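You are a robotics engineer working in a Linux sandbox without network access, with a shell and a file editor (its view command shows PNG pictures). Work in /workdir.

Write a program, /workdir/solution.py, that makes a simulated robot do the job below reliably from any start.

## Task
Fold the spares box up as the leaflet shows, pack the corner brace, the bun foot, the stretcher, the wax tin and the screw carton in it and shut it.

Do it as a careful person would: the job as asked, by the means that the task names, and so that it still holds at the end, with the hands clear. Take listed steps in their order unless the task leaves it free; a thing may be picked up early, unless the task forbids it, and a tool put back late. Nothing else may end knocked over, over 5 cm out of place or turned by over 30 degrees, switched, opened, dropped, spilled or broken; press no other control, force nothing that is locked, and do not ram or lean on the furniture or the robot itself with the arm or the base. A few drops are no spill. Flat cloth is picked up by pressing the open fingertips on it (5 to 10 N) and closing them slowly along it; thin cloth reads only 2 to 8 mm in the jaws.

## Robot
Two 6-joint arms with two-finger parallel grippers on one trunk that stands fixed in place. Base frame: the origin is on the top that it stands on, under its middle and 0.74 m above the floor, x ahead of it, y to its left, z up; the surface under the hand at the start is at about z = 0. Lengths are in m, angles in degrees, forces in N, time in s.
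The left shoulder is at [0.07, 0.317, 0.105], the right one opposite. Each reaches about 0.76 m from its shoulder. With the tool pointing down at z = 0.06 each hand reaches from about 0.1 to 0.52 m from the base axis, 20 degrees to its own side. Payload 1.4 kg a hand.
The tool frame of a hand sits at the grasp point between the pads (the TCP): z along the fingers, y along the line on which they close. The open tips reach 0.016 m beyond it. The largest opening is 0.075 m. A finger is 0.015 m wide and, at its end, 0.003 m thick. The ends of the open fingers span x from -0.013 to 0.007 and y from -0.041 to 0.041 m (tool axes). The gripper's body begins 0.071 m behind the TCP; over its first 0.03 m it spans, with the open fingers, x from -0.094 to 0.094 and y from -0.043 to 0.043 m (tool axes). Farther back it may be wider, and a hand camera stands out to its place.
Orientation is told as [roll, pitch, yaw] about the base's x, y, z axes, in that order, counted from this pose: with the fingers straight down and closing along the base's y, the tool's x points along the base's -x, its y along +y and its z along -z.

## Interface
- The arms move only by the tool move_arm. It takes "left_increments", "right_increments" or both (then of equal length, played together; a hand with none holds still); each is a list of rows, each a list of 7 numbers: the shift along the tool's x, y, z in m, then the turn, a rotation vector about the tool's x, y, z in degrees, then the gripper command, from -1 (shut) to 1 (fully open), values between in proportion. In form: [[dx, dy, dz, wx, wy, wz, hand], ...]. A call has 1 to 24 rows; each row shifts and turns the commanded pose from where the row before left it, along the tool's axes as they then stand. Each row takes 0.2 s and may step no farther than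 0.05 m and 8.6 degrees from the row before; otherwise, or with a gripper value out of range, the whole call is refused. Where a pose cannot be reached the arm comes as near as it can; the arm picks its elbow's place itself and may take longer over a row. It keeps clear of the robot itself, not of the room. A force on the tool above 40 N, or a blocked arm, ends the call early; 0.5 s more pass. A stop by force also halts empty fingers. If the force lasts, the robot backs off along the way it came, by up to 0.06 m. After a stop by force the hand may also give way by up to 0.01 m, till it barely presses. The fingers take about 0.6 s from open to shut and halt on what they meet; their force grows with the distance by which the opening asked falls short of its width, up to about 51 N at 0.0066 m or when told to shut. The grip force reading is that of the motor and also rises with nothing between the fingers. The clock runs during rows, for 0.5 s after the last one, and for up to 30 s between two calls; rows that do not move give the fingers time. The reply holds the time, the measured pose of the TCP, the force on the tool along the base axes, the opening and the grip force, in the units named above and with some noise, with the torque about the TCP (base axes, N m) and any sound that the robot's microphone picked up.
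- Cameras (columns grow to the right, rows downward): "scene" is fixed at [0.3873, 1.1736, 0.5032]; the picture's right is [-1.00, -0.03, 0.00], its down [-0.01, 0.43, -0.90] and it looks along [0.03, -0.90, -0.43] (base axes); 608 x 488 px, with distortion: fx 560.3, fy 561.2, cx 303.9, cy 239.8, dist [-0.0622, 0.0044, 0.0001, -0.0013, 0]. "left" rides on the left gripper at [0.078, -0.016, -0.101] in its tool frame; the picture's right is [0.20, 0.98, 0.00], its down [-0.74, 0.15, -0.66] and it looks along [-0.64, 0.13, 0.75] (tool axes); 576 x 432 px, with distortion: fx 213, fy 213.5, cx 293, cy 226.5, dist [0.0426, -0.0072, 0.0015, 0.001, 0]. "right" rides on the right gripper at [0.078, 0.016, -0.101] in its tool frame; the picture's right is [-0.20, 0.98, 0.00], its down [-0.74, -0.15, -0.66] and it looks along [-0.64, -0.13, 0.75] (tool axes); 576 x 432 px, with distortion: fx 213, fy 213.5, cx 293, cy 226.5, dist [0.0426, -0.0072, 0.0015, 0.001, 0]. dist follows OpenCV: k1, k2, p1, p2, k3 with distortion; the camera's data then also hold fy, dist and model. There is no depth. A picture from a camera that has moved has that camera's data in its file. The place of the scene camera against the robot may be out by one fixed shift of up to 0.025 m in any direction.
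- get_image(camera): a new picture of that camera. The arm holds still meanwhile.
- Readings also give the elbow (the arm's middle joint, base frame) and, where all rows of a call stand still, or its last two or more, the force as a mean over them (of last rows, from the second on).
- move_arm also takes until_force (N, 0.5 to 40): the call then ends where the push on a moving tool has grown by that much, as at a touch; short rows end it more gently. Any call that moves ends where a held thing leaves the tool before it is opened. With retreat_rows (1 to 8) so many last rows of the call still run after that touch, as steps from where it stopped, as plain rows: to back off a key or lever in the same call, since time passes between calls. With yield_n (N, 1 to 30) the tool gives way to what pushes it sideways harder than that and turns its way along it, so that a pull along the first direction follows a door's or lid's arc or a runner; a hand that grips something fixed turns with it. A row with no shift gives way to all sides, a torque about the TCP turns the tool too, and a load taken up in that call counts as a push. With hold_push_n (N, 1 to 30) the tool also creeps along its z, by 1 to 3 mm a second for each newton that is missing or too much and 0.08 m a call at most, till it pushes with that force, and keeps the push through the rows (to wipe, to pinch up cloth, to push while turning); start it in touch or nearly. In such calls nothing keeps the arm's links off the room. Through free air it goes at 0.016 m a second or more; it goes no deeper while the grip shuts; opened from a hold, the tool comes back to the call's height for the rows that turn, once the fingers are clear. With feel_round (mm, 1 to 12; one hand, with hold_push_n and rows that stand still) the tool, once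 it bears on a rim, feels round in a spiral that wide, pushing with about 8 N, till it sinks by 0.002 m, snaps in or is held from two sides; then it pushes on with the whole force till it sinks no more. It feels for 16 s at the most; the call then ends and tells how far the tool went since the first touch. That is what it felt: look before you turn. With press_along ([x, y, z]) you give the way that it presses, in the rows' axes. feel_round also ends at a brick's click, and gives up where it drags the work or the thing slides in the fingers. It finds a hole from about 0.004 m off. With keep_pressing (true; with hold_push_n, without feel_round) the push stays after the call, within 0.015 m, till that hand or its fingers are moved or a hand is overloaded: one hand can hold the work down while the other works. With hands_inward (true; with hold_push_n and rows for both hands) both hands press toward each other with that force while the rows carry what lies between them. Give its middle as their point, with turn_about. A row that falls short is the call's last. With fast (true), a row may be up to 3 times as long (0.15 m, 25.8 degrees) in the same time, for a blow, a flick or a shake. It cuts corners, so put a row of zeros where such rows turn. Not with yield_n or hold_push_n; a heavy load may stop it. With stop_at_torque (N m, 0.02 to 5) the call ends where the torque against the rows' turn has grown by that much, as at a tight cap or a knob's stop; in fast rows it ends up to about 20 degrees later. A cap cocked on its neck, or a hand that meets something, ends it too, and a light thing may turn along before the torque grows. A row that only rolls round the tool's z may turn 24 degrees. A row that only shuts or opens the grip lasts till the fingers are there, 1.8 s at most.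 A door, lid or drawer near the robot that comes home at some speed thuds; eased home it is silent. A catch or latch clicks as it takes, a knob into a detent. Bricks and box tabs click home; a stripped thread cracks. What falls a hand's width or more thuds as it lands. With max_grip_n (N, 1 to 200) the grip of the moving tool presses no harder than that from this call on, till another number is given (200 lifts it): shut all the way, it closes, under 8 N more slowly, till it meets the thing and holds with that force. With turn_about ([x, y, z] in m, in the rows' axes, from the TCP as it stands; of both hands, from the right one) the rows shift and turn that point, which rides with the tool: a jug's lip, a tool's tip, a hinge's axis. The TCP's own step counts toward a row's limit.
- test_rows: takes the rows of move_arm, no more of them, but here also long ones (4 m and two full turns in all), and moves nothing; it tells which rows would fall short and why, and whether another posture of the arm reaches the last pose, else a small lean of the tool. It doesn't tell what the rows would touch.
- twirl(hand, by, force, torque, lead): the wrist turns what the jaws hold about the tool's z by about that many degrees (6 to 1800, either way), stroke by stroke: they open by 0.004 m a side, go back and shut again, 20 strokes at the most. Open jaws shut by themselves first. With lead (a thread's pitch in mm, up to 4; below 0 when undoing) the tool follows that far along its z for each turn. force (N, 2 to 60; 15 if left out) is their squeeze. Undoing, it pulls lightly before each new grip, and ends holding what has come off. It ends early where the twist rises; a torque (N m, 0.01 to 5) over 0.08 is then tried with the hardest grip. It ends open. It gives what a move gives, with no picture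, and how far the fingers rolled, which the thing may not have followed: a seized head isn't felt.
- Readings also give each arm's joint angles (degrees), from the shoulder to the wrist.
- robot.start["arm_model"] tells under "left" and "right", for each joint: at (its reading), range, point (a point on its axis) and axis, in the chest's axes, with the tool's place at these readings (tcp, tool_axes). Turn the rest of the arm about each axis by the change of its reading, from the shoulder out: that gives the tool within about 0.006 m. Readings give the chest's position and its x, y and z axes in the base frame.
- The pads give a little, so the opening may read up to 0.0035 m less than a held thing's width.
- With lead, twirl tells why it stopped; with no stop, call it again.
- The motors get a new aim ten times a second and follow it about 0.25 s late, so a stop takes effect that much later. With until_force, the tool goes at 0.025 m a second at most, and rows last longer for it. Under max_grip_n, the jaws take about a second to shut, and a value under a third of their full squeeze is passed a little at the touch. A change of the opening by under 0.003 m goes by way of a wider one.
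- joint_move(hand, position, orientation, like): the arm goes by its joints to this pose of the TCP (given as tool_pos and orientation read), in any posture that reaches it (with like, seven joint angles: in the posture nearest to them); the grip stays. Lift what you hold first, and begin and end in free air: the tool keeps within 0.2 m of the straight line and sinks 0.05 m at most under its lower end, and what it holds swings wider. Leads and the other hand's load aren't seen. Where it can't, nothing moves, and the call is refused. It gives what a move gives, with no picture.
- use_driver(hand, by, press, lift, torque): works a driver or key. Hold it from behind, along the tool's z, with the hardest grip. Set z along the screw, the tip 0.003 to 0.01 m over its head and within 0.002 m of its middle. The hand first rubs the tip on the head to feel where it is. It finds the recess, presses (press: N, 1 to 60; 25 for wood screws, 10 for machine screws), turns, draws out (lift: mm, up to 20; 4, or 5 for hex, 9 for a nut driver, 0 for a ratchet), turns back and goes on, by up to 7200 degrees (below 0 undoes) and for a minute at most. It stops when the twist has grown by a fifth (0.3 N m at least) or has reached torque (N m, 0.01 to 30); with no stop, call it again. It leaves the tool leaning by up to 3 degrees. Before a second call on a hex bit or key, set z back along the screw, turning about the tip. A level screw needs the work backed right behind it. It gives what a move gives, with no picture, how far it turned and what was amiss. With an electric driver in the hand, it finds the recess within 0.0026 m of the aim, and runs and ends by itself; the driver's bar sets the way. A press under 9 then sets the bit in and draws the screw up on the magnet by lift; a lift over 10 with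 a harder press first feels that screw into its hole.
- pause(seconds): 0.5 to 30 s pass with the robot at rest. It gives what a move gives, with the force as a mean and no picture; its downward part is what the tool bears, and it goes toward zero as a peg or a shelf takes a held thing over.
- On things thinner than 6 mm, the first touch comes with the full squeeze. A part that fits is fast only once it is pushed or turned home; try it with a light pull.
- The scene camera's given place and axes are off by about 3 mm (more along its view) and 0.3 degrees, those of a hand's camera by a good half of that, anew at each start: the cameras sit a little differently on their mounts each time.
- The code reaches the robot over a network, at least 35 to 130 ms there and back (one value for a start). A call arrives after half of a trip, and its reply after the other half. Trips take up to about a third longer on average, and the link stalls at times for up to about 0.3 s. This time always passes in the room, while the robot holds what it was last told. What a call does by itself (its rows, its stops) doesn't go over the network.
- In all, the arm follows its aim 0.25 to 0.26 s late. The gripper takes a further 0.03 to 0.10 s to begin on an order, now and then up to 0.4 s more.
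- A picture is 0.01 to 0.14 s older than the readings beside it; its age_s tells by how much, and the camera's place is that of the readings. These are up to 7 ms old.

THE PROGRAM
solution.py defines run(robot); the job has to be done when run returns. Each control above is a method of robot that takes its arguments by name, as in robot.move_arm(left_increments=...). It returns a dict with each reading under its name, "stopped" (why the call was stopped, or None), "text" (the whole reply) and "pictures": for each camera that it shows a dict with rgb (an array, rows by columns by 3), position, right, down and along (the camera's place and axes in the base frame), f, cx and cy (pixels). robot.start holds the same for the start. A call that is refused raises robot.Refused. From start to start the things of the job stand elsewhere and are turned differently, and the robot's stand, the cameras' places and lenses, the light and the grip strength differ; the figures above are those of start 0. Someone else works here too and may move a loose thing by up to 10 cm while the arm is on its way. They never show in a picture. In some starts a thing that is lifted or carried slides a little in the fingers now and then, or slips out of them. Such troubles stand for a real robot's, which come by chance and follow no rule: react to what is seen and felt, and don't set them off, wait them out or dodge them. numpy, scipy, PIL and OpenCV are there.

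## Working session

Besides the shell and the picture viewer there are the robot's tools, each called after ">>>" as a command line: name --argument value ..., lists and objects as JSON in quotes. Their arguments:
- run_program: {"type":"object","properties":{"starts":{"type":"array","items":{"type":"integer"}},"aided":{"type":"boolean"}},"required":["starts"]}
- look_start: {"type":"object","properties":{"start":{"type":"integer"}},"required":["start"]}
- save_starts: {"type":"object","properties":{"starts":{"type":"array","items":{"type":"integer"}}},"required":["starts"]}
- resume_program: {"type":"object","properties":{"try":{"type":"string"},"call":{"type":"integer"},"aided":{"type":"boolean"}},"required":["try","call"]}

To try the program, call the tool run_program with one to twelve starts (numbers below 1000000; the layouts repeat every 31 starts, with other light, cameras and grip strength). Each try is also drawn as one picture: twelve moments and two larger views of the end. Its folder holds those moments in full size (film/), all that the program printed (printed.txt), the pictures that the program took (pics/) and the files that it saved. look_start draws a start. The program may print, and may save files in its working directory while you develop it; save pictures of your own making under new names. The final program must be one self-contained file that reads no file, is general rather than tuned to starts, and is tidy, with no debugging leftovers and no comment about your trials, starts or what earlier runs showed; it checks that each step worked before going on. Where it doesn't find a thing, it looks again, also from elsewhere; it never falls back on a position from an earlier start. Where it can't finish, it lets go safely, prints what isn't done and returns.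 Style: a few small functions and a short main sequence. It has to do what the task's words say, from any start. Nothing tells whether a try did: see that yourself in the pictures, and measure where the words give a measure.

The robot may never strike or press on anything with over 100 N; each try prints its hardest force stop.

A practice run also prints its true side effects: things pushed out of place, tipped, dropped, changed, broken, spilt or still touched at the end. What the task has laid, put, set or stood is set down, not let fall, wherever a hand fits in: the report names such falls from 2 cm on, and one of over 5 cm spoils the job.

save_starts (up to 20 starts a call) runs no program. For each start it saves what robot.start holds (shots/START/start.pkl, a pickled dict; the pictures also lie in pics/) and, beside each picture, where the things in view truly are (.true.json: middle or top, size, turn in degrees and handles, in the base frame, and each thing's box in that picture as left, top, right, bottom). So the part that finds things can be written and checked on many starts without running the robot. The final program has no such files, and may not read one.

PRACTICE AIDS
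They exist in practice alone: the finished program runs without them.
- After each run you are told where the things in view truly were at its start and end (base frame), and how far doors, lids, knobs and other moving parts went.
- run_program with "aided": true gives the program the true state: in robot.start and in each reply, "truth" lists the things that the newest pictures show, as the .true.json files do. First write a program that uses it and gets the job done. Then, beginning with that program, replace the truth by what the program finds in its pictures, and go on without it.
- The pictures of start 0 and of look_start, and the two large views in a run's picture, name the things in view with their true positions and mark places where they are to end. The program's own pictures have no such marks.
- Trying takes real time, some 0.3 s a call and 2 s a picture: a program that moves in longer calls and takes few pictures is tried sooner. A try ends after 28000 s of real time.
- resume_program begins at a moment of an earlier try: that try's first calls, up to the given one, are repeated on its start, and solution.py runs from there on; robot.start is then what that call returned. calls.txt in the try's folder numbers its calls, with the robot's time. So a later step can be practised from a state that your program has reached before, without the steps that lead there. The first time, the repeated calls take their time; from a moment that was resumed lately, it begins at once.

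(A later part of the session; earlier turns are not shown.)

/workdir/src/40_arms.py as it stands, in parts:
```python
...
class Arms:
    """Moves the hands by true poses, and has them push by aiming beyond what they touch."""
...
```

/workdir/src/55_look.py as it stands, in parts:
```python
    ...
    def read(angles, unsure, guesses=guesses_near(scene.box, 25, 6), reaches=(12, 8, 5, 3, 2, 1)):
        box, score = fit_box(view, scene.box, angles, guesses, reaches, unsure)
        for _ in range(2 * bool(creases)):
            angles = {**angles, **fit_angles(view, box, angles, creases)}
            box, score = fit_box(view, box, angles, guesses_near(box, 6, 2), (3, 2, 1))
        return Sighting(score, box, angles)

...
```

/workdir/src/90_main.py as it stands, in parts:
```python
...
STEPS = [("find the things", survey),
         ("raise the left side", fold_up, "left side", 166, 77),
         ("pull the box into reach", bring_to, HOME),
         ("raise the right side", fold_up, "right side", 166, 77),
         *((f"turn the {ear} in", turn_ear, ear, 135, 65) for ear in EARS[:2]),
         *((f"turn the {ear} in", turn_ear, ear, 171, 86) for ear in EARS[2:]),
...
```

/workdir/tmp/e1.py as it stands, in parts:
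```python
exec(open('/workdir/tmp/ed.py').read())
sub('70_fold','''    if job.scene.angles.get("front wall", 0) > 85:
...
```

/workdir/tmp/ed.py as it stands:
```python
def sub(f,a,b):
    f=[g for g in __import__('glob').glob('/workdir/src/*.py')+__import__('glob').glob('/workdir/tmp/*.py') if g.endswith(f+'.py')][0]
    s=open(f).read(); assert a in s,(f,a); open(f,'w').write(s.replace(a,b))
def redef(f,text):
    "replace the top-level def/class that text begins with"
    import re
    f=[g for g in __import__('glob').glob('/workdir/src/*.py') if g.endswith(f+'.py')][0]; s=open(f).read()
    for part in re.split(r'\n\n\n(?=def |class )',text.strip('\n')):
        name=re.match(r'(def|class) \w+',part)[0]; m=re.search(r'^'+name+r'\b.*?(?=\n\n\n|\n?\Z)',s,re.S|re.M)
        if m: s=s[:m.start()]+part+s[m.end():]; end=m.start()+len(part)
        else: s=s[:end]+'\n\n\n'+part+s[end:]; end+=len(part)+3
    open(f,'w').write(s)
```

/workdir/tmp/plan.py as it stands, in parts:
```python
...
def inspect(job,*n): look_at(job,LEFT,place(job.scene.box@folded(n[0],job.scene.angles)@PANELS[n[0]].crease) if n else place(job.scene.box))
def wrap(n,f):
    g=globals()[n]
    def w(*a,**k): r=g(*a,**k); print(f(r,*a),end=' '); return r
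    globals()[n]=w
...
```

```bash
cd /workdir; cat src/40_arms.py src/60_stage.py src/70_fold.py; cat tmp/debug.py
```

```text
# ---------------------------------------------------------------- moving the arms

Step = namedtuple("Step", "pose width load", defaults=[np.zeros(6)])
PARKED = {LEFT: np.array([70.0, -3, 78, 70, 0, 0]), RIGHT: np.array([32.0, -20, 85, 75, 0, 0])}
FULL_GRIP = 200


class Slipped(Snag):
    """What the hand held has left it."""


class Jolted(Snag):
    """The force on the hand has stopped it."""


def exerting(T, width, *pushes, moment=(0, 0, 0)):
    """A step that exerts a moment and forces, each given with the point where it acts."""
    force = sum((np.array(f, float) for f, _ in pushes), np.zeros(3))
    moment = sum((np.cross(p - place(T), f) for f, p in pushes), np.array(moment, float))
    return Step(T, width, np.r_[force @ T[:3, :3], moment @ T[:3, :3]])


def moved(T, steps):
    return [step._replace(pose=T @ step.pose) for step in steps]


def bearable(hand, q, bent):
    """How many times as far the joints could give way before the robot takes its arm to be blocked."""
    behind = norm(place(links(hand, q + bent)[-1]) - place(links(hand, q)[-1]), axis=-1)
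    return 1 / np.maximum(behind / 106, np.abs(bent).max(-1) / 14 + 0.01)


class Arms:
    """Moves the hands by true poses, and has them push by aiming beyond what they touch."""

    def __init__(self, robot):
        self.robot, self.reply = robot, robot.start
        self.error = {hand: np.zeros(6) for hand in FOOT}
        self.command = {hand: self.read(hand) for hand in FOOT}
        self.step = {hand: Step(self.pose(hand), self.width(hand)) for hand in FOOT}
        self.refused = {hand: [] for hand in FOOT}
        self.rests, self.heard = dict.fromkeys(FOOT, 0), ""

    def read(self, hand):
        T = shift(*np.multiply(self.reply[hand + "_tool_pos"], 1000))
        T[:3, :3] = Rotation.from_euler("xyz", self.reply[hand + "_orientation"], degrees=True).as_matrix()
        return STAND[hand] @ shift(*-FOOT[hand]) @ T @ DOWN

    def angles(self, hand):
        q = joints(hand, self.read(hand) @ inv(TCP))
        return q + sag(hand, q) + self.error[hand]

    def pose(self, hand):
        return links(hand, self.angles(hand))[-1]

    def width(self, hand):
        return self.reply[hand + "_width"] * 1000

    def correct(self, hand, stand, error):
        """Take note of where the arm truly stands and how far its joints are from their readings."""
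        q = joints(hand, self.step[hand].pose) + error - self.error[hand]
        self.command[hand], STAND[hand] = stand @ inv(STAND[hand]) @ self.command[hand], stand
        self.error[hand], self.step[hand] = error, self.step[hand]._replace(pose=links(hand, q)[-1])

    def aim(self, hand, step):
        q = joints(hand, step.pose)
        bent = give(hand, q, step.load)
        q = q + bent * min(bearable(hand, q, bent), 1) - sag(hand, q) - self.error[hand]
        return links(hand, np.clip(q, *JOINT_RANGE))[-1] @ TCP

    def send(self, hand, aims, carrying, options):
        """Go through pairs of a commanded pose and an opening, a row for each unless it is too far."""
        while aims:
            poses, rows, goals = [self.command[hand]], [], []
            while len(rows) < 24 and sum(goals) < len(aims):
                T, width = aims[sum(goals)]
                count = rows_needed(poses[-1], T, 46, 8)
                poses.append(between(poses[-1], T, 1 / count))
                change = inv(poses[-2]) @ poses[-1]
                rows.append(np.r_[place(change) / 1000, rotation(change), np.clip(width / 37.5 - 1, -1, 1)].tolist())
                goals.append(count == 1)
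            self.reply = self.robot.move_arm(**{hand + "_increments": rows}, **options)
            self.heard += " ".join(re.findall("heard:.*", self.reply["text"]))
            early = re.search(r"(?:out of reach|stopped in).*?row (\d+)", self.reply["text"])
            done = min(int(early[1]), len(rows)) if early else len(rows)
            self.command[hand], aims = poses[done], aims[max(sum(goals[:done]), 1):]
            if early or self.reply["stopped"]:
                self.interrupted(hand, carrying)

    def interrupted(self, hand, carrying):
        """Give up the move, unless it was only card that eased off the fingers."""
        why, other = self.reply["stopped"] or "out of reach", OTHER[hand]
        if "robot's body" in self.reply["text"]:
            self.refused[hand].append(joints(hand, self.command[hand] @ inv(TCP)))
        for each in FOOT if self.reply["stopped"] else [hand]:
            if self.reply["stopped"] or not self.step[hand].load.any():
                self.command[each] = between(self.read(each), self.command[each], 0.07)
            self.rests[each] = 0
        if "held thing" in why and not carrying:
            if self.step[other].load.any():
                self.move(other, self.step[other])
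            return
        self.step[hand] = Step(self.pose(hand), self.step[hand].width)
        if "held thing" in why:
            raise Slipped("it slipped from the fingers")
        raise (Jolted if "force" in why else Snag)(f"the {hand} arm fell short ({why.split(';')[0]})")

    def settle(self, hand):
        """With the hand at rest in free air, its reading tells where a stop has left the commanded pose."""
        self.rests[hand] += 1
        self.command[hand] = between(self.command[hand], self.read(hand), 1 / self.rests[hand])

    def move(self, hand, *steps, pace=20, rows=1, hold=0, grip=None, carrying=False):
        """Go straight from step to step, by at most pace mm a row, and stay at the last for hold rows."""
        aims = []
        for step in steps:
            last, self.step[hand] = self.step[hand], step
            count = max(rows, rows_needed(last.pose, step.pose, pace, 7.5))
            for part in np.arange(1, count + 1) / count:
                width, load = (a + (b - a) * part for a, b in zip(last[1:], step[1:]))
                aims.append((self.aim(hand, Step(between(last.pose, step.pose, part), width, load)), width))
        self.send(hand, aims + aims[-1:] * hold, carrying, {"max_grip_n": grip} if grip else {})

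    def set_jaws(self, hand, width, grip=FULL_GRIP):
        self.move(hand, self.step[hand]._replace(width=width), grip=grip)
        return self.width(hand)


def free_room(job, hand, q, width, ignoring=()):
    """Room around an arm at these joint angles, with the other one where it is."""
    arms, other = job.arms, OTHER[hand]
    centres, read = balls(hand, q, width), q - arms.error[hand]
    aimed = balls(other, joints(other, arms.command[other] @ inv(TCP)), arms.width(other))
    return np.min([own_room(hand, read, width, arms.refused[hand]), job.scene.room(centres, ignoring),
                   gap_between(centres, balls(other, arms.angles(other), arms.width(other))) + 5,
                   gap_between(as_read(hand, balls(hand, read, width)), as_read(other, aimed))], axis=0)


def travel(job, hand, T, width, cargo=None):
    """Take a hand through free air to a pose; cargo is the corners of what it holds, in its frame."""
    def room(q):
        found = free_room(job, hand, q, max(width, job.arms.width(hand)))
        if cargo is None:
            return found
        corners = apply(links(hand, q)[-1], cargo)
        return np.minimum(found, np.minimum(job.scene.distance(corners), corners[..., 2]).min(-1))

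    if job.arms.step[hand].load.any():
        here = Step(job.arms.pose(hand), job.arms.step[hand].width)
        job.arms.move(hand, here, *moved(shift(z=22), [here]), rows=5)
    way = route(joints(hand, job.arms.step[hand].pose), joints(hand, T), room, 28, np.array([15, 20, 25, 20, 15, 25]))
    gone = np.r_[0, np.cumsum(norm(np.diff(way, axis=0) * (1.2, 1.2, 1, 1, 0.8, 0.6), axis=1))]
    marks = np.linspace(0, gone[-1], int(gone[-1] / (4.5 if cargo is None else 3)) + 2)[1:]
    poses = links(hand, vector(*(np.interp(marks, gone, column) for column in way.T)))[-1]
    job.arms.move(hand, *(Step(pose, width) for pose in poses), pace=46, hold=2, carrying=cargo is not None)
    job.arms.settle(hand)


def park(job, hand):
    if norm(job.arms.angles(hand) - PARKED[hand]) > 8:
        travel(job, hand, links(hand, PARKED[hand])[-1], 0)


def let_go(job):
    """Ease off both hands, open them a little and lift them clear."""
    arms = job.arms
    for hand in FOOT:
        with suppress(Snag):
            arms.move(hand, Step(arms.pose(hand), arms.step[hand].width), rows=5)
    for hand in FOOT:
        T = arms.pose(hand)
        if T[2, 3] < 100:
            with suppress(Snag):
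                width = arms.set_jaws(hand, min(75, arms.width(hand) + 20))
                ups = np.r_[shift(z=115 - T[2, 3]) @ T @ spin(Y, -np.arange(0, 40, 5)), T @ shift(z=[-60, -25])]
                room = free_room(job, hand, joints(hand, ups), width, ["box"])
                arms.move(hand, Step(ups[np.argmax(np.minimum(room, 5))], width), pace=8)


# ---------------------------------------------------------------- bringing the box where a fold can be made
# A plan gives each hand's steps in the box's frame; with two hands, the second one holds still.

HOME = np.array([207, 212, 7])  # the spot on the bench where both hands reach the box
FORWARD = np.array([185, 440, 3])  # where the left hand reaches all of the lid


def hand_down(facing=0, tilt=0):
    """The fingers downward, with the side away from the camera facing that way and tilted up."""
    return spin(Z, facing) @ DOWN @ spin(Y, -tilt)


def on_bench(spots):
    return BENCH @ flat(*np.moveaxis(np.asarray(spots, float), -1, 0))


def spot_of(T):
    T = inv(BENCH) @ T
    return vector(T[0, 3], T[1, 3], heading(T))


def above(hand, step):
    """The step from which a hand comes down on a wall: higher, and leaning toward its arm's foot to stay in reach."""
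    out = place(step.pose) - place(inv(on_bench(HOME)) @ shift(*FOOT[hand]))
    pivot = shift(*place(step.pose)) @ spin(Z, atan(out[1], out[0]))
    return Step(shift(z=50) @ pivot @ spin(Y, -8) @ inv(pivot) @ step.pose, step.width)


def plan_room(job, plan, boxes, ignoring=SPARES):
    """The least room that the arms have in a plan, for each of these poses of the box."""
    found, bulk, aimed = [], [], []
    for hand, steps in plan.items():
        poses, widths, loads = (np.array(column) for column in zip(*steps))
        q = joints(hand, boxes[..., None, :, :] @ poses)
        bent = give(hand, q, loads)
        share = bearable(hand, q, bent)
        read = q + bent * np.minimum(share, 1)[..., None] - job.arms.error[hand]
        bulk.append(balls(hand, q, widths))
        aimed.append(as_read(hand, balls(hand, read, widths)))
        found += [own_room(hand, each, widths, job.arms.refused[hand]) for each in (q - job.arms.error[hand], read)]
        found += [35 * share - 20, (norm(place(boxes[..., None, :, :] @ poses) - FOOT[hand], axis=-1) - 8 * norm(loads[:, :3], axis=1)) / 5,
                  job.scene.room(bulk[-1], ["box", "bench", *ignoring])]
    if len(bulk) == 2:
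        found += [gap_between(moving, still[..., -1:, :, :]) + spare for (moving, still), spare in ((bulk, 5), (aimed, 0))]
    return np.min([room.min(-1) for room in found], axis=0)


def box_room(scene, boxes):
    """Room around the box at these poses, but for the spares."""
    points = apply(boxes, rim(scene.angles, 30))
    column = np.hypot(norm((points - place(STAND[LEFT]))[..., :2], axis=-1), 8 * np.maximum(12 - points[..., 2], 0)) - 60
    return np.minimum(scene.distance(points, ["box", *SPARES]), column).min(-1)


def clear_of_walls(angles, steps):
    """Whether a hand keeps off the panels that stand at these angles."""
    edges = rim(angles, 8)
    centres = np.array([apply(step.pose, hand_balls(step.width)) for step in steps])
    return (norm(centres[..., None, :] - edges[edges[:, 2] > 15], axis=-1) > HAND_BALLS[:, 3:4] + CARD).all()


def in_the_way(job, points, wanted):
    scene = job.scene
    return [name for name in SPARES if name in scene.places and not scene.is_packed(name)
            and (to_solid(points, name, scene.places[name]) < wanted).any()]


def stage(job, plan, *choices):
    """Choose a plan's arguments from the choices, moving the box and the spares as far as it needs."""
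    options, plans = zip(*((option, steps) for option in product(*choices) if (steps := plan(*option))))
    for tries_left in (2, 1, 0):
        room = np.array([plan_room(job, each, job.scene.box) for each in plans])
        if room.max() > 2 * tries_left:
            break
        carry_box(job, best_spot(job, plans))
    else:
        raise Snag("the hands have no room for it")
    best = np.argmax(np.minimum(room, 15) * [0.6 ** job.tried.count(option) if each > 0 else 1 for option, each in zip(options, room)])
    job.tried.append(options[best])
    for hand, steps in plans[best].items():
        swept = np.array([balls(hand, joints(hand, step.pose), step.width) for step in moved(job.scene.box, steps)])
        for name in in_the_way(job, swept, RADII + 6):
            set_aside(job, name, swept[swept[..., 2] < 60])
    return options[best]


def box_spots(scene, middle):
    """Spots where the box has room, the nearest to the middle first."""
    away = np.random.default_rng(0).normal(size=(1500, 3)) * np.linspace(0, 1.5, 1500)[:, None] ** 0.5
    spots = middle + away[np.argsort(norm(away * (1, 2, 1), axis=1))] * (30, 80, 9)
    return spots[box_room(scene, on_bench(spots)) > 14]


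def best_spot(job, plans):
    """A spot nearby where one of the plans has ample room."""
    spots, room = box_spots(job.scene, spot_of(job.scene.box)), np.zeros(0)
    while len(room) < len(spots) and room.max(initial=0) < max(15 - len(room) / 30, 5):
        boxes = on_bench(spots[len(room):len(room) + 40])
        room = np.r_[room, np.max([plan_room(job, plan, boxes) for plan in plans], axis=0)]
    if room.max(initial=0) <= 0:
        raise Snag("the box has no place where the hands can get at it")
    return spots[np.argmax(np.minimum(room, 14))]


def act(job, hand, *steps, **options):
    """Make steps that are given in the box's frame."""
    job.arms.move(hand, *moved(job.scene.box, steps), **options)


def approach(job, hand, step):
    """Bring a hand to a step above the box, and look whether the box is still where it was."""
    before = job.scene.box
    travel(job, hand, before @ step.pose, step.width)
    check_box(job, hand)
    if norm(place(before @ step.pose) - place(job.scene.box @ step.pose)) > 12:
        raise Snag("the box has moved")


def wall_grips(angles):
    """Ways to hold the box by a wall that stands: the steps above it and on it."""
    for name, middle in (("front wall", 3), ("right side", 0), ("left side", 0)):
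        if angles.get(name, 0) > 65:
            for tilt, along, facing in product((10, -10, 30), (0, -45, 45), (0, 180)):
                T = PANELS[name].crease @ shift(along, -middle, 26) @ hand_down(facing, tilt)
                yield [above(LEFT, Step(T, 50)), Step(T, 50)]


def carry_box(job, spot):
    """Slide the box to a spot on the bench, holding it by a wall."""
< truncated lines 309-404 >
...9 * cos(angle) + 2 * sin(angle), 2 + 29 * sin(angle) - 2 * cos(angle)
    press, push = effort * np.interp(angle, (110, 165), (14, 5)), effort ** 4 * np.interp(angle, (80, 100, 170), (0, 8, 17))
    return at(-49, lift - 1, atan(z, y), np.hypot(y, z), (0.5 * push * sin(angle), -press), (-push * sin(angle), push * cos(angle)))


def stance(name, along, tilt, facing):
    crease, hand = PANELS[name].crease @ shift(along), hand_down(facing, tilt)
    return lambda *args, **more: pinch(crease, hand, *args, **more)


def lever(job, at, size, angle, last_lean):
    """Pin a panel's crease with one fingertip and rock its edge up with the other; then pinch it and lean it inward."""
    y, span, width = -10, size + 10, size
    approach(job, LEFT, at(-4, 75, -5, span))
    act(job, LEFT, at(-4, 14, -5, span))
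    act(job, LEFT, at(-4, 3, -5, span, outer=(0, -3)), at(-12, 3, -5, span, (-2, 0), (0, -3)), pace=4)
    for press in (20, 18, 15, 13, 13, 13, 13)[int(max(angle, 0) / 9):]:
        try:
            act(job, LEFT, at(y, 2, -4, span, (0, -press), (0, -2)), rows=3)
            act(job, LEFT, at(y, 2, -4, span, (-3, -press), (0, -2), squeeze=16), rows=4, hold=2, grip=20)
        except Jolted:
            continue
        width = job.arms.width(LEFT)
        if press < 17 and width < size - 12:
            break
        act(job, LEFT, *(at(y, 2, lean, width, (-3, -press - 2), (0, 2), squeeze=14) for lean in np.linspace(3, 36, 6)), hold=11)
        y, span = -3, size + 1
        act(job, LEFT, *(at(y, 2, lean, span + 7, (0, -10)) for lean in (36, *np.linspace(36, -4, 8))), *[at(y, 2, -4, span, (0, -8), (0, -2))] * 3)
    act(job, LEFT, *(at(-3, -1, *key, (0, -12)) for key in np.linspace((0, width), (last_lean, 1), 10)), hold=14, grip=FULL_GRIP)
    job.arms.set_jaws(LEFT, 12)
    act(job, LEFT, at(-3, -1, 3, 50, (0, -10)), at(-8, 10, 3, 60), rows=6)


def bending(angles, name, hand, point, grip, start, far, rest, force):
    """Steps that grip a standing panel at a point of its crease's frame and bend it: the way in, over and back.

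    The force, exerted at the crease, keeps the box from turning along.
    """
    crease = folded(PANELS[name].parent, angles) @ PANELS[name].crease
    now = angles.get(name, 0)

    def at(angle, width=0, ahead=0, effort=0):
        T = crease @ hinge(angle) @ shift(*point) @ spin(X, ahead) @ grip
        return exerting(T, width, (effort * force, place(crease)), moment=effort * CREASE_MOMENT * crease[:3, 0])

    first, last = at(now, 60, max(start - now, 0)), at(rest, 40)
    over = [at(a, effort=min((a - now) / 25, 1)) for a in np.arange(far, max(start, now), -7)[::-1]]
    back = [at(a, effort=(a - rest) / (far - rest)) for a in np.linspace(far, rest, 9)]
    return [above(hand, first), first], over, [*back, last, above(hand, last)]


def bend(job, hand, way_in, over, back):
    approach(job, hand, way_in[0])
    act(job, hand, way_in[1], pace=12)
    if job.arms.set_jaws(hand, 0) < 0.8:
        raise Snag("the fingers missed the card")
    act(job, hand, *over, hold=14)
    act(job, hand, *back[:-2])
    job.arms.set_jaws(hand, back[-1].width)
    act(job, hand, back[-1])


def pinning(x, y, facing, tilt):
    """Steps of the right hand that pin the flat lid to the bench, with the fingers apart so that it can't turn."""
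    T = shift(x, y) @ hand_down(facing, tilt)
    return [Step(shift(z=70) @ T, 70), Step(shift(z=12) @ T, 70), Step(T, 70), exerting(T, 70, (-22 * Z, place(T)))]


def pin(job, steps):
    """Pin the lid, unless the right hand does so there already."""
    if job.arms.step[RIGHT].load.any() and rows_needed(job.arms.step[RIGHT].pose, job.scene.box @ steps[-1].pose, 12, 5) == 1:
        return
    if free_room(job, RIGHT, joints(RIGHT, job.scene.box @ steps[0].pose), 70, ["box"]) < 40:
        park(job, LEFT)
    approach(job, RIGHT, steps[0])
    act(job, RIGHT, steps[1])
    act(job, RIGHT, *steps[2:], rows=5)


def turn_ear(job, name, far, least):
    """Turn an ear inward, with the right hand pinning the lid."""
    now, side = job.scene.angles.get(name, 0), PANELS[name].parent
    if now >= least:
        return
    fold_up(job, side, 166, 70)
    corner = place(PANELS[name].crease) * (0.8, 1, 0)
    up = np.sign(corner[0] * corner[1])

    def parts(pin_at, start, bearing):
        arm = corner - (*pin_at[:2], 0)
        return bending({**job.scene.angles, side: 88}, name, LEFT, (4 * up, 44, CARD / 2), spin(Y, 90 * up) @ hand_down(*bearing),
                       start, far + 4 * (now > 45), 90, up * CREASE_MOMENT * np.cross(arm, Z) / dot(arm, arm))

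    def plan(pin_at, *grip):
        way_in, over, back = parts(pin_at, *grip)
        return {LEFT: [*way_in, *over[::-5], back[-1]], RIGHT: pinning(*pin_at)}

    pin_at, *grip = stage(job, plan, PINS, (0, 25), [(90, 0), (90, -12), (90, 12), (-90, 10), (-90, 0)])
    pin(job, pinning(*pin_at))
    job.unsure = [name]
    bend(job, LEFT, *parts(pin_at, *grip))
    expect(job, name, 0.62 * (far - 15), least)


def rolling_in(angles):
    """Steps that raise the front wall by the inner wall, tip that inward, get the fingers astride of both and roll it in."""
    def by_outer(y, z, lean, width, force=(0, 0), twist=0):
        return pinch(shift(-55), hand_down(0, 15), y - width * cos(lean), z - width * sin(lean), lean, width, outer=force, twist=twist)

    def on_wall(front, inner, out):
        top = np.interp(inner, (0, 135), (0, 12))
        return place(folded("inner wall", {"front wall": front, "wall top": top, "inner wall": inner - top}) @ shift(0, 141.8 + out))[1:]

    now = angles.get("front wall", 0)
    y, z = on_wall(now, angles["inner wall"], 18)[0], on_wall(now, 90 - now, 28)[1]
    way_in = [by_outer(y + 35, z + lift, 0, 70) for lift in (50, 0)]
    lift = [by_outer(*on_wall(now, 90 - now, 28), 0, 0, (-3, 0), 200)]
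    lift += [by_outer(*on_wall(front, inner, 28), lean, 0, (-8, -4), twist)
             for front, inner, lean, twist in ((25, 80, 15, 300), (60, 50, 20, 100), (93, 20, 20, 0)) if front > now]
    roll = [by_outer(*on_wall(93, 40, 30), 10, 30, (-3, -3)), by_outer(*on_wall(92, 75, 34), 0, 30, (-2, -8)),
            by_outer(*on_wall(90, 88, 36), 0, 30, (3, -16)), by_outer(*on_wall(88, 100, 36), 0, 30, (8, -16)), by_outer(46, 45, 0, 0, (3, -7))]
    roll += [pinch(shift(-57), hand_down(0, 5), *key) for key in
             ((46, 45, 54, 0, (2, -6)), (48, 46, 54, 56, (2, -6)), (46, 43, 0, 56, (3, -8)), (46, 37, 0, 46, (5, -10)),
              (50, 27, 0, 40, (6, -7)), (60, 14, 0, 30, (3, -2)))]
    return way_in, lift, roll


def seating(width, tilt, force=0, lift=0):
    """A step astride of the front wall, with the edge of the palm bearing on its top."""
    T = shift(-58, 81, 11.5 + lift) @ hand_down(0, -tilt)
    return exerting(T, width, (-force * Z, place(T @ shift(-94, 0, -89))))


def lock_front(job):
    """Raise the front wall, roll the inner wall over the ears and press its tabs into their slots."""
    def plan(pin_at):
        return {LEFT: way_in + lift + roll + [seating(10, 25, 32), seating(40, 0, lift=65)], RIGHT: pinning(*pin_at)}

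    if min(job.scene.angles.get(name, 0) for name in ("front wall", "wall top")) > 82:
        return
    job.scene.angles["wall top"] = 5
    way_in, lift, roll = rolling_in(job.scene.angles)
    pin(job, pinning(*stage(job, plan, PINS)[0]))
    approach(job, LEFT, way_in[0])
    job.unsure = ["front wall", "inner wall"]
    act(job, LEFT, way_in[1], pace=12)
    act(job, LEFT, *lift, rows=9, hold=5, grip=FULL_GRIP)
    for step in roll:
        act(job, LEFT, step, rows=7)
        if norm(place(job.arms.pose(LEFT)) - place(job.scene.box @ step.pose)) > 28:
            raise Snag("the inner wall didn't roll in")
    seat_tabs(job)
    job.unsure = ["front wall"]
    job.scene.angles.update({name: 90 for name in ("wall top", "inner wall", "left side", "right side", *EARS[:2])})
    act(job, LEFT, seating(10, 18), seating(40, 12), seating(40, 0, lift=65), rows=5)
    park(job, RIGHT)
    expect(job, "front wall", 90, 82)


def seat_tabs(job):
    """Squeeze the two walls together, bear on their top and ease the grip, until both tabs have clicked."""
    job.arms.heard = ""
    for _ in range(4):
        act(job, LEFT, seating(0, 12), rows=7, hold=8)
        if not 5.5 < job.arms.width(LEFT) < 14 or job.arms.pose(LEFT)[2, 3] > 32:
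            raise Snag("the fingers aren't astride of the front wall")
        act(job, LEFT, seating(10.5, 18), seating(10.5, 25, 5), seating(10.5, 25, 32), rows=7, hold=5)
        for width in (0, 9.5):
            act(job, LEFT, seating(width, 25, 32), hold=10)
        if job.arms.heard.count("click") >= 2:
            return
    raise Snag("the tabs didn't click into their slots")




# ---- development harness
import pickle,time,traceback,os,copy
np.set_printoptions(suppress=True,precision=0,linewidth=220)
TN={'left lid wing':'left wing','right lid wing':'right wing','lid flap':'flap'}
AB=lambda n:''.join(w[0] for w in n.split()).upper() if ' ' in n else n[:3].upper()
class Spy:
    def __init__(s,robot): s.robot=robot; s.start=robot.start; s.Refused=robot.Refused; s.truth={}; s.fresh={}; s.n=0; s.log=[]; s.W=shift(); s.note(robot.start)
    def note(s,r):
        if 'truth' in r: s.fresh={t['name']:t for t in r['truth']}; s.truth.update(s.fresh)
    def __getattr__(s,name):
        def call(**k):
            r=getattr(s.robot,name)(**k); s.n+=1; s.note(r); s.last=r
            ex=[l.replace(' hand out of reach, approached as far as the arm can','')[:110] for l in r['text'].split('\n') if not l.startswith(('left_','right_','chest','time_s','stops so')) and 'allow a turn' not in l and 'held thing' not in l and not l.startswith('stopped')] if name!='get_image' else []
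            if ex: print(f'!{s.n}',ex)
            if name!='get_image':
                s.log.append((s.n,[f.name for f in traceback.extract_stack()[5:-1] if f.name not in('w','send','move','act','attempt')],{h:tuple(v) for h,v in JOB.arms.step.items()},{k:v for k,v in r.items() if k!='pictures'},[h[:-11] for h in k if 'incr' in h])); s.log[-1][3]['scene']=copy.deepcopy(vars(JOB.scene))
            return r
        return call
    def pose(s,n): t=s.truth[n]; return s.W@flat(*np.multiply(t['centre'][:2],1000),t['yaw']+180*(n=='spares box'))
    def angles(s,fresh=False): return {TN.get(n[11:],n[11:]):t['now'] for n,t in (s.fresh if fresh else s.truth).items() if 'now' in t}
def wrap(n,f,where=None):
    g=getattr(where,n) if where else globals()[n]
    def w(*a,**k): r=g(*a,**k); o=f(r,*a); return r if o is None else o
    setattr(where,n,w) if where else globals().__setitem__(n,w)
def state(job):
    return copy.deepcopy(dict(arms={k:({h:tuple(s) for h,s in v.items()} if k=='step' else {a:b for a,b in v.items() if a!='pictures'} if k=='reply' else v) for k,v in vars(job.arms).items() if k!='robot'},scene=vars(job.scene),eyes={k:v for k,v in vars(job.eyes).items() if k not in('robot','views')},job={k:v for k,v in vars(job).items() if k not in('arms','scene','eyes')},stand=STAND,W=SPY.W,truth=SPY.truth,fresh=SPY.fresh,n=SPY.n))
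def keep(view,eyes,job,camera):
    p=dict(SPY.last['pictures'][camera]); p['rgb']=cv2.imencode('.png',np.asarray(p['rgb'],np.uint8))[1]
    pickle.dump((camera,p,state(job),[f.name for f in traceback.extract_stack()[5:-2] if f.name!='w']),open('views.pkl','ab'))
wrap('picture',keep,Eyes)
def d_box(r,view,box,angles,*a):
    if 'spares box' in SPY.fresh and view.camera!='scene':
        e=inv(SPY.pose('spares box'))@r[0]; bad=norm(place(e))>9 or abs(heading(e))>3.2
        if bad or r[1]<.35: print(f'<box {SPY.n} err{place(e)[:2]} {heading(e):.1f} s{r[1]:.2f}>',end=' ')
        if CHEAT and (bad or r[1]<.3): return SPY.pose('spares box'),1
def d_angle(r,job,*names):
    for name in names:
        t=SPY.angles(1).get(name); r=job.scene.angles[name]; print(f'{AB(name)}={r:.0f}'+f'/{t}'*(t is None or abs(t-r)>1.5),end=' ')
        if CHEAT and t is not None and abs(t-r)>2: job.scene.angles[name]=t
def d_thing(r,scene,name,views,*a):
    if name in SPY.truth and name not in('leaflet','tape measure') and (name in SPY.fresh or len(views)>1):
        e=inv(SPY.pose(name))@(r[0] if r[0] is not None else shift()); m=360 if 'brace' in name else 180; a=0 if SOLIDS[name].rounding else (heading(e)+m/2)%m-m/2; bad=norm(place(e)[:2])>5 or abs(a)>5
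        if bad or r[1]<.55: print(f'<{name} {SPY.n} err{place(e)[:2]} {a:.0f} s{r[1]:.2f} t{SPY.truth[name]["tilt"]}>',end=' ')
        if CHEAT and (bad or r[1]<.55): return SPY.pose(name),1
wrap('calibrate',lambda r,j,v:setattr(SPY,'W',j.scene.box@inv(SPY.pose('spares box'))@SPY.W)); wrap('fit_box',d_box); wrap('inspect',d_angle); wrap('fit_thing',d_thing)
wrap('stage',lambda r,*a:print(str(r).replace(' ','').replace("'",''),end=' '))
wrap('carry_box',lambda r,j,s:print(f'CARRY{s}->{spot_of(j.scene.box)}',end=' '))
wrap('take_hold',lambda r,j,n,h,g:print(f'pick {AB(n)}:{h[0]} s{g.skew} l{g.lean} w{j.arms.width(h):.0f}',end=' '))
def restore(robot,r,step,call=None):
        global SPY,JOB
        SPY=Spy(robot); S=pickle.load(open(f'/workdir/runs/{r}/state{step}.pkl','rb')); STAND.update(S['stand']); SPY.W=S['W']
        job=JOB=Job.__new__(Job); vars(job).update(S['job']); SPY.truth={**S['truth'],**SPY.truth}; SPY.n=S['n']
        for k,c in(('arms',Arms),('scene',Scene),('eyes',Eyes)):
            o=c.__new__(c); vars(o).update(S[k]); setattr(job,k,o)
        vars(job).setdefault('unsure',[]); vars(job.arms).setdefault('refused',{h:[] for h in FOOT}); job.arms.robot=job.eyes.robot=SPY; job.arms.step={h:Step(*s) for h,s in job.arms.step.items()}
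        if call:
            e=[e for e in pickle.load(open(f'/workdir/runs/{r}/log.pkl','rb'))[0] if e[0]==call][0]; a=job.arms; SPY.n=call
            a.reply=robot.start; a.step={h:Step(*s) for h,s in e[2].items()}; a.command={h:a.aim(h,s) for h,s in a.step.items()}; vars(job.scene).update(e[3].get('scene',{}))
        return job
def say(tag,h,*names):
    B=SPY.pose('spares box'); a=JOB.arms; A=SPY.angles(1); f=lambda x:' '.join('%d'%round(v) for v in np.ravel(x))
    print(tag,'at',f(place(inv(B)@a.pose(h))),'w',f(a.width(h)),'F',f(np.array(a.reply.get(h+'_mean force',a.reply[h+'_contact_force']))@B[:3,:3]),*[f'{AB(n)}{A[n]:.1f}' for m in names for n in A if AB(n)==m])
def run(robot):
    global SPY,JOB
    SPY=Spy(robot); first=0
    if RESUME: job=restore(robot,*RESUME); first=RESUME[1]
    else: job=JOB=Job(SPY)
    try:
        for k,st in list(enumerate(STEPS))[first:UNTIL]:
            pickle.dump(state(job),open(f'state{k}.pkl','wb')); print(f'|{k}@{SPY.n}',end=' ')
            attempt(job,*st[1:]) if k+1!=UNTIL else st[1](job,*st[2:])
        pickle.dump(state(job),open(f'state{k+1}.pkl','wb')); print('DONE',SPY.n,job.arms.reply['time_s'],f'cpu{time.process_time():.0f}')
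    except Snag as e: print('FAILED',st[0],e)
    finally: pickle.dump((SPY.log,job.arms.error),open('log.pkl','wb'))
```

```bash
cd /workdir; cat tmp/fake.py; sed -n 128,160p src/60_stage.py; sed -n 1,70p src/70_fold.py; OMP_NUM_THREADS=1 timeout 200 python3 tmp/plan.py '[13]'
```

```text
survey=None
# kinematic stand-in for planning tests
import glob,pickle,sys,time
for f in sorted(glob.glob('/workdir/src/*.py')): exec(compile(open(f).read(),f,'exec'))
np.set_printoptions(suppress=True,precision=0,linewidth=200)
LAY=pickle.load(open('/workdir/tmp/layouts.pkl','rb'))
def true_scene(s):
    T=LAY[s]; sc=Scene(); t=T['spares box']; sc.box=flat(*np.multiply(t['centre'][:2],1000),t['yaw']+180)
    for n in [*SOLIDS,'leaflet']:
        if n in T: sc.places[n]=flat(*np.multiply(T[n]['centre'][:2],1000),T[n]['yaw'])
    sc.places['leaflet']=sc.places['leaflet']@shift(0,-96)
    return sc
class Fake:
    def __init__(s,start):
        s.start=pickle.load(open(f'/workdir/shots/{start}/start.pkl','rb')); s.r=dict(s.start,text='',stopped=None); s.T=dict(Arms(s).command); s.rows=0; s.calls=0
    def move_arm(s,**k):
        s.calls+=1
        for h in FOOT:
            for r in k.get(h+'_increments',[]):
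                assert norm(r[:3])<.05 and norm(r[3:6])<8.6; s.rows+=1
                s.T[h]=s.T[h]@motion(np.multiply(r[:3],1000),r[3:6]); s.r[h+'_width']=max(s.held,(r[6]+1)*.0375)
            s.r[h+'_tool_pos']=place(s.T[h])/1000; s.r[h+'_orientation']=Rotation.from_matrix((s.T[h]@DOWN)[:3,:3]).as_euler('xyz',degrees=True)
        return dict(s.r,text='heard: click click')
    held=.002
BN=['f%d'%i for i in range(12)]+['rail']*6+['mot','mot','stick','cam']+['arm%d'%i for i in range(8)]
def why(job,hand,step,ign=('box','bench',*SPARES),other=None):
    q=joints(hand,step.pose); out={}
    for tag,qq in(('',q),('ff',q+give(hand,q,step.load))):
        c=balls(hand,qq,step.width); F=links(hand,qq); n=len(HAND_BALLS)
        l=3*np.minimum(qq-JOINT_RANGE[0],JOINT_RANGE[1]-qq); out[f'{tag}j{l.argmin()}']=l.min()
        D={'col':to_segment(c[:n],*apply(STAND[hand],[0*Z,105*Z]))-65-RADII[:n],'up':to_segment(c[:n],place(F[1]),place(F[2]))-52-RADII[:n],'mast':to_mast(as_read(hand,c))-RADII-6}
        if not tag:
            D['env']=job.scene.distance(c,ign)-RADII; D['tab']=c[:,2]-RADII+1000*(np.arange(len(c))<12)
            if other is not None: D['oth']=(norm(c[:,None]-other,axis=-1)-RADII[:,None]-RADII).min(1)-12
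        for k,d in D.items(): out[tag+k+':'+BN[d.argmin()]]=d.min()
        if not step.load.any(): break
    return ' '.join(f'{k}={v:.0f}' for k,v in sorted(out.items(),key=lambda kv:kv[1])[:2] if v<20)
def carry_box(job, spot):
    """Slide the box to a spot on the bench, holding it by a wall."""
    scene, start = job.scene, spot_of(job.scene.box)
    way = route(start, spot, lambda spots: box_room(scene, on_bench(spots)), 14, np.array([25, 50, 8]))
    boxes = on_bench(way[2::3])
    swept = apply(boxes, rim(scene.angles, 12))
    for name in in_the_way(job, swept, 10):
        gaps = to_solid(swept, name, scene.places[name]).min(-1)
        if gaps.min() < gaps[0] - 1:
            set_aside(job, name, swept.reshape(-1, 3))
    grips = list(wall_grips(scene.angles))
    room = [plan_room(job, {LEFT: steps}, boxes).min() for steps in grips]
    if max(room, default=0) <= 0:
        raise Snag("the box can't be held to move it")
    over, on = grips[np.argmax(np.minimum(room, 20))]
    park(job, RIGHT)
    approach(job, LEFT, over)
    act(job, LEFT, on, pace=12)
    job.arms.set_jaws(LEFT, 0)
    job.arms.move(LEFT, *(Step(box @ on.pose, 0) for box in boxes), pace=12, hold=2)
    scene.move_box(boxes[-1])
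    job.arms.set_jaws(LEFT, 45)
    act(job, LEFT, over)
    inspect(job)


def bring_to(job, middle):
    for spot in box_spots(job.scene, middle)[:1]:
        if rows_needed(job.scene.box, on_bench(spot), 12, 3) > 1:
            carry_box(job, spot)


# ---------------------------------------------------------------- folding
# Card springs back by about a third, so each crease is bent well past the angle at which it is to rest.

CREASE_MOMENT = 420
EARS = ["left front ear", "right front ear", "left back ear", "right back ear"]
PINS = [(30, -245, 125, 25), (30, -245, 100, 25), (50, -262, 135, 35), (50, -262, 100, 35), (-10, -230, 140, 25)]


def height(name):
    return apply(inv(PANELS[name].crease), PANELS[name].corners)[:, 1].max()


def pinch(crease, hand, y, z, lean, width, inner=(0, 0), outer=(0, 0), twist=0, squeeze=0):
    """A step with the inner fingertip at y and z of a crease's frame and the hand leaning inward.

    inner and outer are the forces of the two fingertips along that y and z.
    """
    T = shift(0, y, z) @ spin(X, lean)
    step = exerting(T @ shift(0, width / 2) @ hand, max(width - squeeze, 0), ((0, *inner), place(T)),
                    ((0, *outer), place(T @ shift(0, width))), moment=twist * X)
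    return step._replace(pose=crease @ step.pose)


def expect(job, name, angle, least):
    """Look at a crease that should rest at about this angle."""
    job.scene.angles[name], job.unsure = angle, []
    inspect(job, name)
    if job.scene.angles[name] < least:
        raise Snag(f"the {name} stands at only {job.scene.angles[name]:.0f} degrees")


def fold_up(job, name, far, least):
    """Raise a flat panel and push it over to the far angle, with one fingertip holding the box down."""
    now, size = job.scene.angles.get(name, 0), height(name)
    if now >= least:
        return
    over = np.linspace(50, far + 5 * (now > least - 10), 21) if far > 126 else []

    def plan(*grip):
        at = stance(name, *grip)
        steps = [at(-4, 75, -5, size + 10), *(at(-10, -1, lean, size + 10, (-3, -21)) for lean in (-3, 36)),
                 *(pushing(at, angle) for angle in over[::5]), at(-25, 70, 3, 75)]
        return {LEFT: steps} if clear_of_walls({**job.scene.angles, name: 0}, steps) else None

    full_height = [x for x in (0, -15, 15, -35, 35) if depth_inside(name, apply(PANELS[name].crease, [(1.2 * x, size - 1, 0)])) > 0]
    at = stance(name, *stage(job, plan, full_height, (0, 12, -10, 22), (0, 180)))
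    park(job, RIGHT)
    job.unsure = [name]
    if now < 62:
        lever(job, at, size, min(now, 50), min(far - 90, 36))
    else:
        approach(job, LEFT, at(-25, 70, 3, 75))
    act(job, LEFT, at(-25, 10, 3, 75), pace=8)
    if len(over):
        landing = [at(-49, 10, 3, 75), at(-49, 2, 3, 75, (0, -3)), at(-49, -1, 3, 75, (0, -13))]
        act(job, LEFT, *landing, pushing(at, 50), rows=4)
        act(job, LEFT, *(pushing(at, angle) for angle in over), hold=15)
        act(job, LEFT, *(pushing(at, angle, 0.6) for angle in over[::-2]))
        act(job, LEFT, *landing[1::-1], at(-25, 10, 3, 75), rows=3)
    act(job, LEFT, at(-25, 70, 3, 75))
    expect(job, name, 0.53 * far, least)


def pushing(at, angle, effort=1, lift=0):
    """A step with the inner fingertip on the box and the outer one pushing a panel to an angle."""
    y, z = 49 + 29 * cos(angle) + 2 * sin(angle), 2 + 29 * sin(angle) - 2 * cos(angle)
    press, push = effort * np.interp(angle, (110, 165), (14, 5)), effort ** 4 * np.interp(angle, (80, 100, 170), (0, 8, 17))
    return at(-49, lift - 1, atan(z, y), np.hypot(y, z), (0.5 * push * sin(angle), -press), (-push * sin(angle), push * cos(angle)))


13 [171. 247. -27.] |0 |1 |2 CARRY[203. 214.   6.] |3 |4 |5 |6 |7 |8 |9   *** FAIL lock the front wall the inner wall didn't roll in [138c 269s cpu9]
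```

```bash
cd /workdir; python3 - <<'E'
exec(open('tmp/ed.py').read())
sub('tmp/plan','def wrap(n,f):','''_aim=Arms.aim; Arms.aim=lambda s,h,step:_aim(s,h,step._replace(load=np.zeros(6)))
def seat_tabs(job): pass
_shut=shut
def shut(job):
    job.arms.robot.held=.008
    try: _shut(job)
    except Snag as e:
        if 'stay shut' not in str(e): raise
STEPS[-1]=('shut',shut)
def wrap(n,f):''')
E
(OMP_NUM_THREADS=1 python3 tmp/plan.py 'range(0,31,2)' > tmp/p0.txt 2>&1 &) ; OMP_NUM_THREADS=1 timeout 570 python3 tmp/plan.py '[13,15,1,3,5,7,9,11,17,19,21,23,25,27,29]' > tmp/p1.txt 2>&1; cat tmp/p0.txt tmp/p1.txt | sed 's/|[0-9]* //g'
```

```text
0 [136. 229.  16.] tin:r CARRY[203. 214.   6.] str:l bra:l(skew0 lean12) car:r(skew12 lean12) car:l foo:l tin:r CARRY[185. 440.   3.] CARRY[207. 212.   7.] CARRY[207. 230.   8.]  [370c 735s cpu43]
2 [ 80. 171.  18.] bra:l CARRY[201. 217.   5.] str:l bra:l(skew0 lean12)   *** FAIL pack the screw carton no hand can bring the screw carton to the box [196c 379s cpu20]
4 [124. 229.  22.] CARRY[203. 214.   6.] str:l(skew0 lean44) str:l bra:l(skew0 lean12) car:r car:l foo:l tin:r CARRY[185. 440.   3.] CARRY[207. 212.   7.] CARRY[207. 230.   8.]  [368c 729s cpu41]
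6 [108. 198.  20.] CARRY[203. 214.   6.] str:l bra:l car:r car:l foo:l tin:r CARRY[185. 440.   3.] CARRY[207. 212.   7.] CARRY[207. 230.   8.]  [353c 704s cpu43]
8 [148. 205. -21.] CARRY[203. 214.   6.] str:l(skew0 lean-12) bra:l(skew0 lean12) car:r car:l foo:l tin:r CARRY[185. 440.   3.] CARRY[207. 212.   7.] CARRY[207. 230.   8.]  [353c 706s cpu42]
10 [169. 239.   4.] CARRY[203. 214.   6.] str:l(skew0 lean24) str:l bra:l(skew0 lean12) car:r(skew0 lean-12) foo:l tin:r tin:l CARRY[185. 440.   3.] CARRY[207. 212.   7.] CARRY[207. 230.   8.]  [369c 731s cpu48]
12 [189. 140.   4.] str:l CARRY[207. 212.   7.] str:l bra:l car:r(skew0 lean-12) foo:l tin:r CARRY[185. 440.   3.] CARRY[207. 212.   7.]  [348c 690s cpu39]
14 [158. 154.  16.] str:l foo:l CARRY[207. 212.   7.] str:l bra:l(skew0 lean-12) bra:l car:r car:l foo:l tin:r(skew0 lean12)   *** FAIL pack the wax tin there is no clear way [282c 533s cpu36]
16 [158. 217.   5.] CARRY[197. 201.   3.] CARRY[221. 199.  -2.] str:l bra:l(skew0 lean12) car:r(skew0 lean-12) foo:l tin:r tin:l CARRY[185. 440.   3.] CARRY[205. 209.   7.] CARRY[193. 222.  10.]  [366c 733s cpu60]
18 [187. 146.   3.] foo:l CARRY[207. 212.   7.] str:l(skew0 lean-12) bra:l car:r car:l foo:l tin:r CARRY[185. 440.   3.] CARRY[207. 212.   7.]  [363c 722s cpu41]
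20 [102. 212.  18.] CARRY[203. 214.   6.] str:l bra:l(skew0 lean12) car:r car:l foo:l(skew0 lean12) tin:r CARRY[185. 440.   3.] CARRY[207. 212.   7.] CARRY[207. 230.   8.]  [353c 699s cpu37]
22 [156. 250. -10.] CARRY[203. 214.   6.] str:l(skew0 lean12) bra:l car:r car:l foo:l tin:r CARRY[185. 440.   3.] CARRY[207. 212.   7.] CARRY[207. 230.   8.]  [357c 714s cpu41]
24 [166. 207. -12.] CARRY[203. 214.   6.] str:l(skew0 lean34) str:l bra:l(skew0 lean12) car:r(skew0 lean-12) foo:l tin:r CARRY[185. 440.   3.] CARRY[207. 212.   7.] CARRY[207. 230.   8.]  [356c 713s cpu37]
26 [156. 267. -28.] CARRY[203. 214.   6.] bra:l(skew0 lean12) car:r(skew0 lean-12) foo:l tin:r CARRY[185. 440.   3.] CARRY[207. 212.   7.] CARRY[207. 230.   8.]  [327c 662s cpu37]
13 [171. 247. -27.] CARRY[203. 214.   6.] str:l bra:l(skew0 lean34) bra:l car:r car:l foo:l tin:r CARRY[185. 440.   3.] CARRY[207. 212.   7.] CARRY[207. 230.   8.]  [369c 730s cpu41]
15 [129. 249.  23.] CARRY[203. 214.   6.] str:l(skew0 lean12) bra:l(skew0 lean12) bra:l car:r(skew0 lean12) car:l foo:l tin:r CARRY[185. 440.   3.] CARRY[207. 212.   7.] CARRY[207. 230.   8.]  [372c 746s cpu42]
1 [123. 182.  17.] str:l car:r CARRY[207. 212.   7.] str:l bra:l(skew0 lean12) car:r(skew0 lean-12) foo:l tin:r tin:l CARRY[185. 440.   3.] CARRY[207. 212.   7.]  [376c 743s cpu38]
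3 [155. 151.  -9.] CARRY[207. 212.   7.] foo:l str:l(skew0 lean12) bra:l car:r car:l foo:l tin:r CARRY[185. 440.   3.] CARRY[207. 212.   7.]  [363c 722s cpu36]
5 [161. 206. -11.] car:l CARRY[203. 214.   6.] str:l bra:l car:r foo:l tin:r CARRY[185. 440.   3.] CARRY[207. 212.   7.] CARRY[207. 230.   8.]  [355c 713s cpu39]
7 [190. 115.   6.] bra:l foo:l CARRY[207. 212.   7.] str:l bra:l car:r(skew0 lean-12) foo:l tin:r CARRY[185. 440.   3.] CARRY[207. 212.   7.]  [364c 730s cpu41]
9 [162. 174.  17.] bra:l CARRY[207. 212.   7.] str:l bra:l(skew0 lean12) car:r(skew0 lean-12) car:l foo:l tin:r CARRY[185. 440.   3.] CARRY[207. 212.   7.]  [362c 733s cpu42]
11 [ 99. 192.  26.] CARRY[203. 214.   6.] str:l(skew0 lean24) str:l bra:l car:r(skew0 lean24) car:l foo:l tin:r tin:l CARRY[185. 440.   3.] CARRY[207. 212.   7.] CARRY[207. 230.   8.]  [383c 749s cpu52]
17 [102. 250. -13.] CARRY[203. 214.   6.] str:l(skew0 lean12) bra:l(skew0 lean12) car:r(skew0 lean-12) foo:l tin:r CARRY[185. 440.   3.] CARRY[207. 212.   7.] CARRY[207. 230.   8.]  [342c 692s cpu42]
19 [159. 271.  -6.] CARRY[203. 214.   6.] str:l bra:l(skew0 lean12) car:r car:l foo:l tin:r CARRY[185. 440.   3.] CARRY[207. 212.   7.] CARRY[207. 230.   8.]  [355c 707s cpu40]
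21 [166. 126.   2.] foo:l CARRY[207. 212.   7.] str:l(skew0 lean12) bra:l(skew0 lean12) car:r car:l foo:l tin:r CARRY[185. 440.   3.] CARRY[207. 212.   7.]  [362c 724s cpu39]
23 [195. 218. -29.] CARRY[203. 214.   6.] str:l(skew0 lean24) str:l bra:l(skew0 lean12) car:r(skew0 lean-12) foo:l(skew0 lean12) tin:r CARRY[185. 440.   3.] CARRY[207. 212.   7.] CARRY[207. 230.   8.]  [357c 713s cpu43]
25 [ 97. 253.  44.] car:r CARRY[203. 214.   6.] str:l bra:l(skew0 lean12) car:r car:l foo:l tin:r(skew0 lean44) tin:l CARRY[185. 440.   3.] CARRY[207. 212.   7.] CARRY[207. 230.   8.]  [384c 759s cpu38]
```

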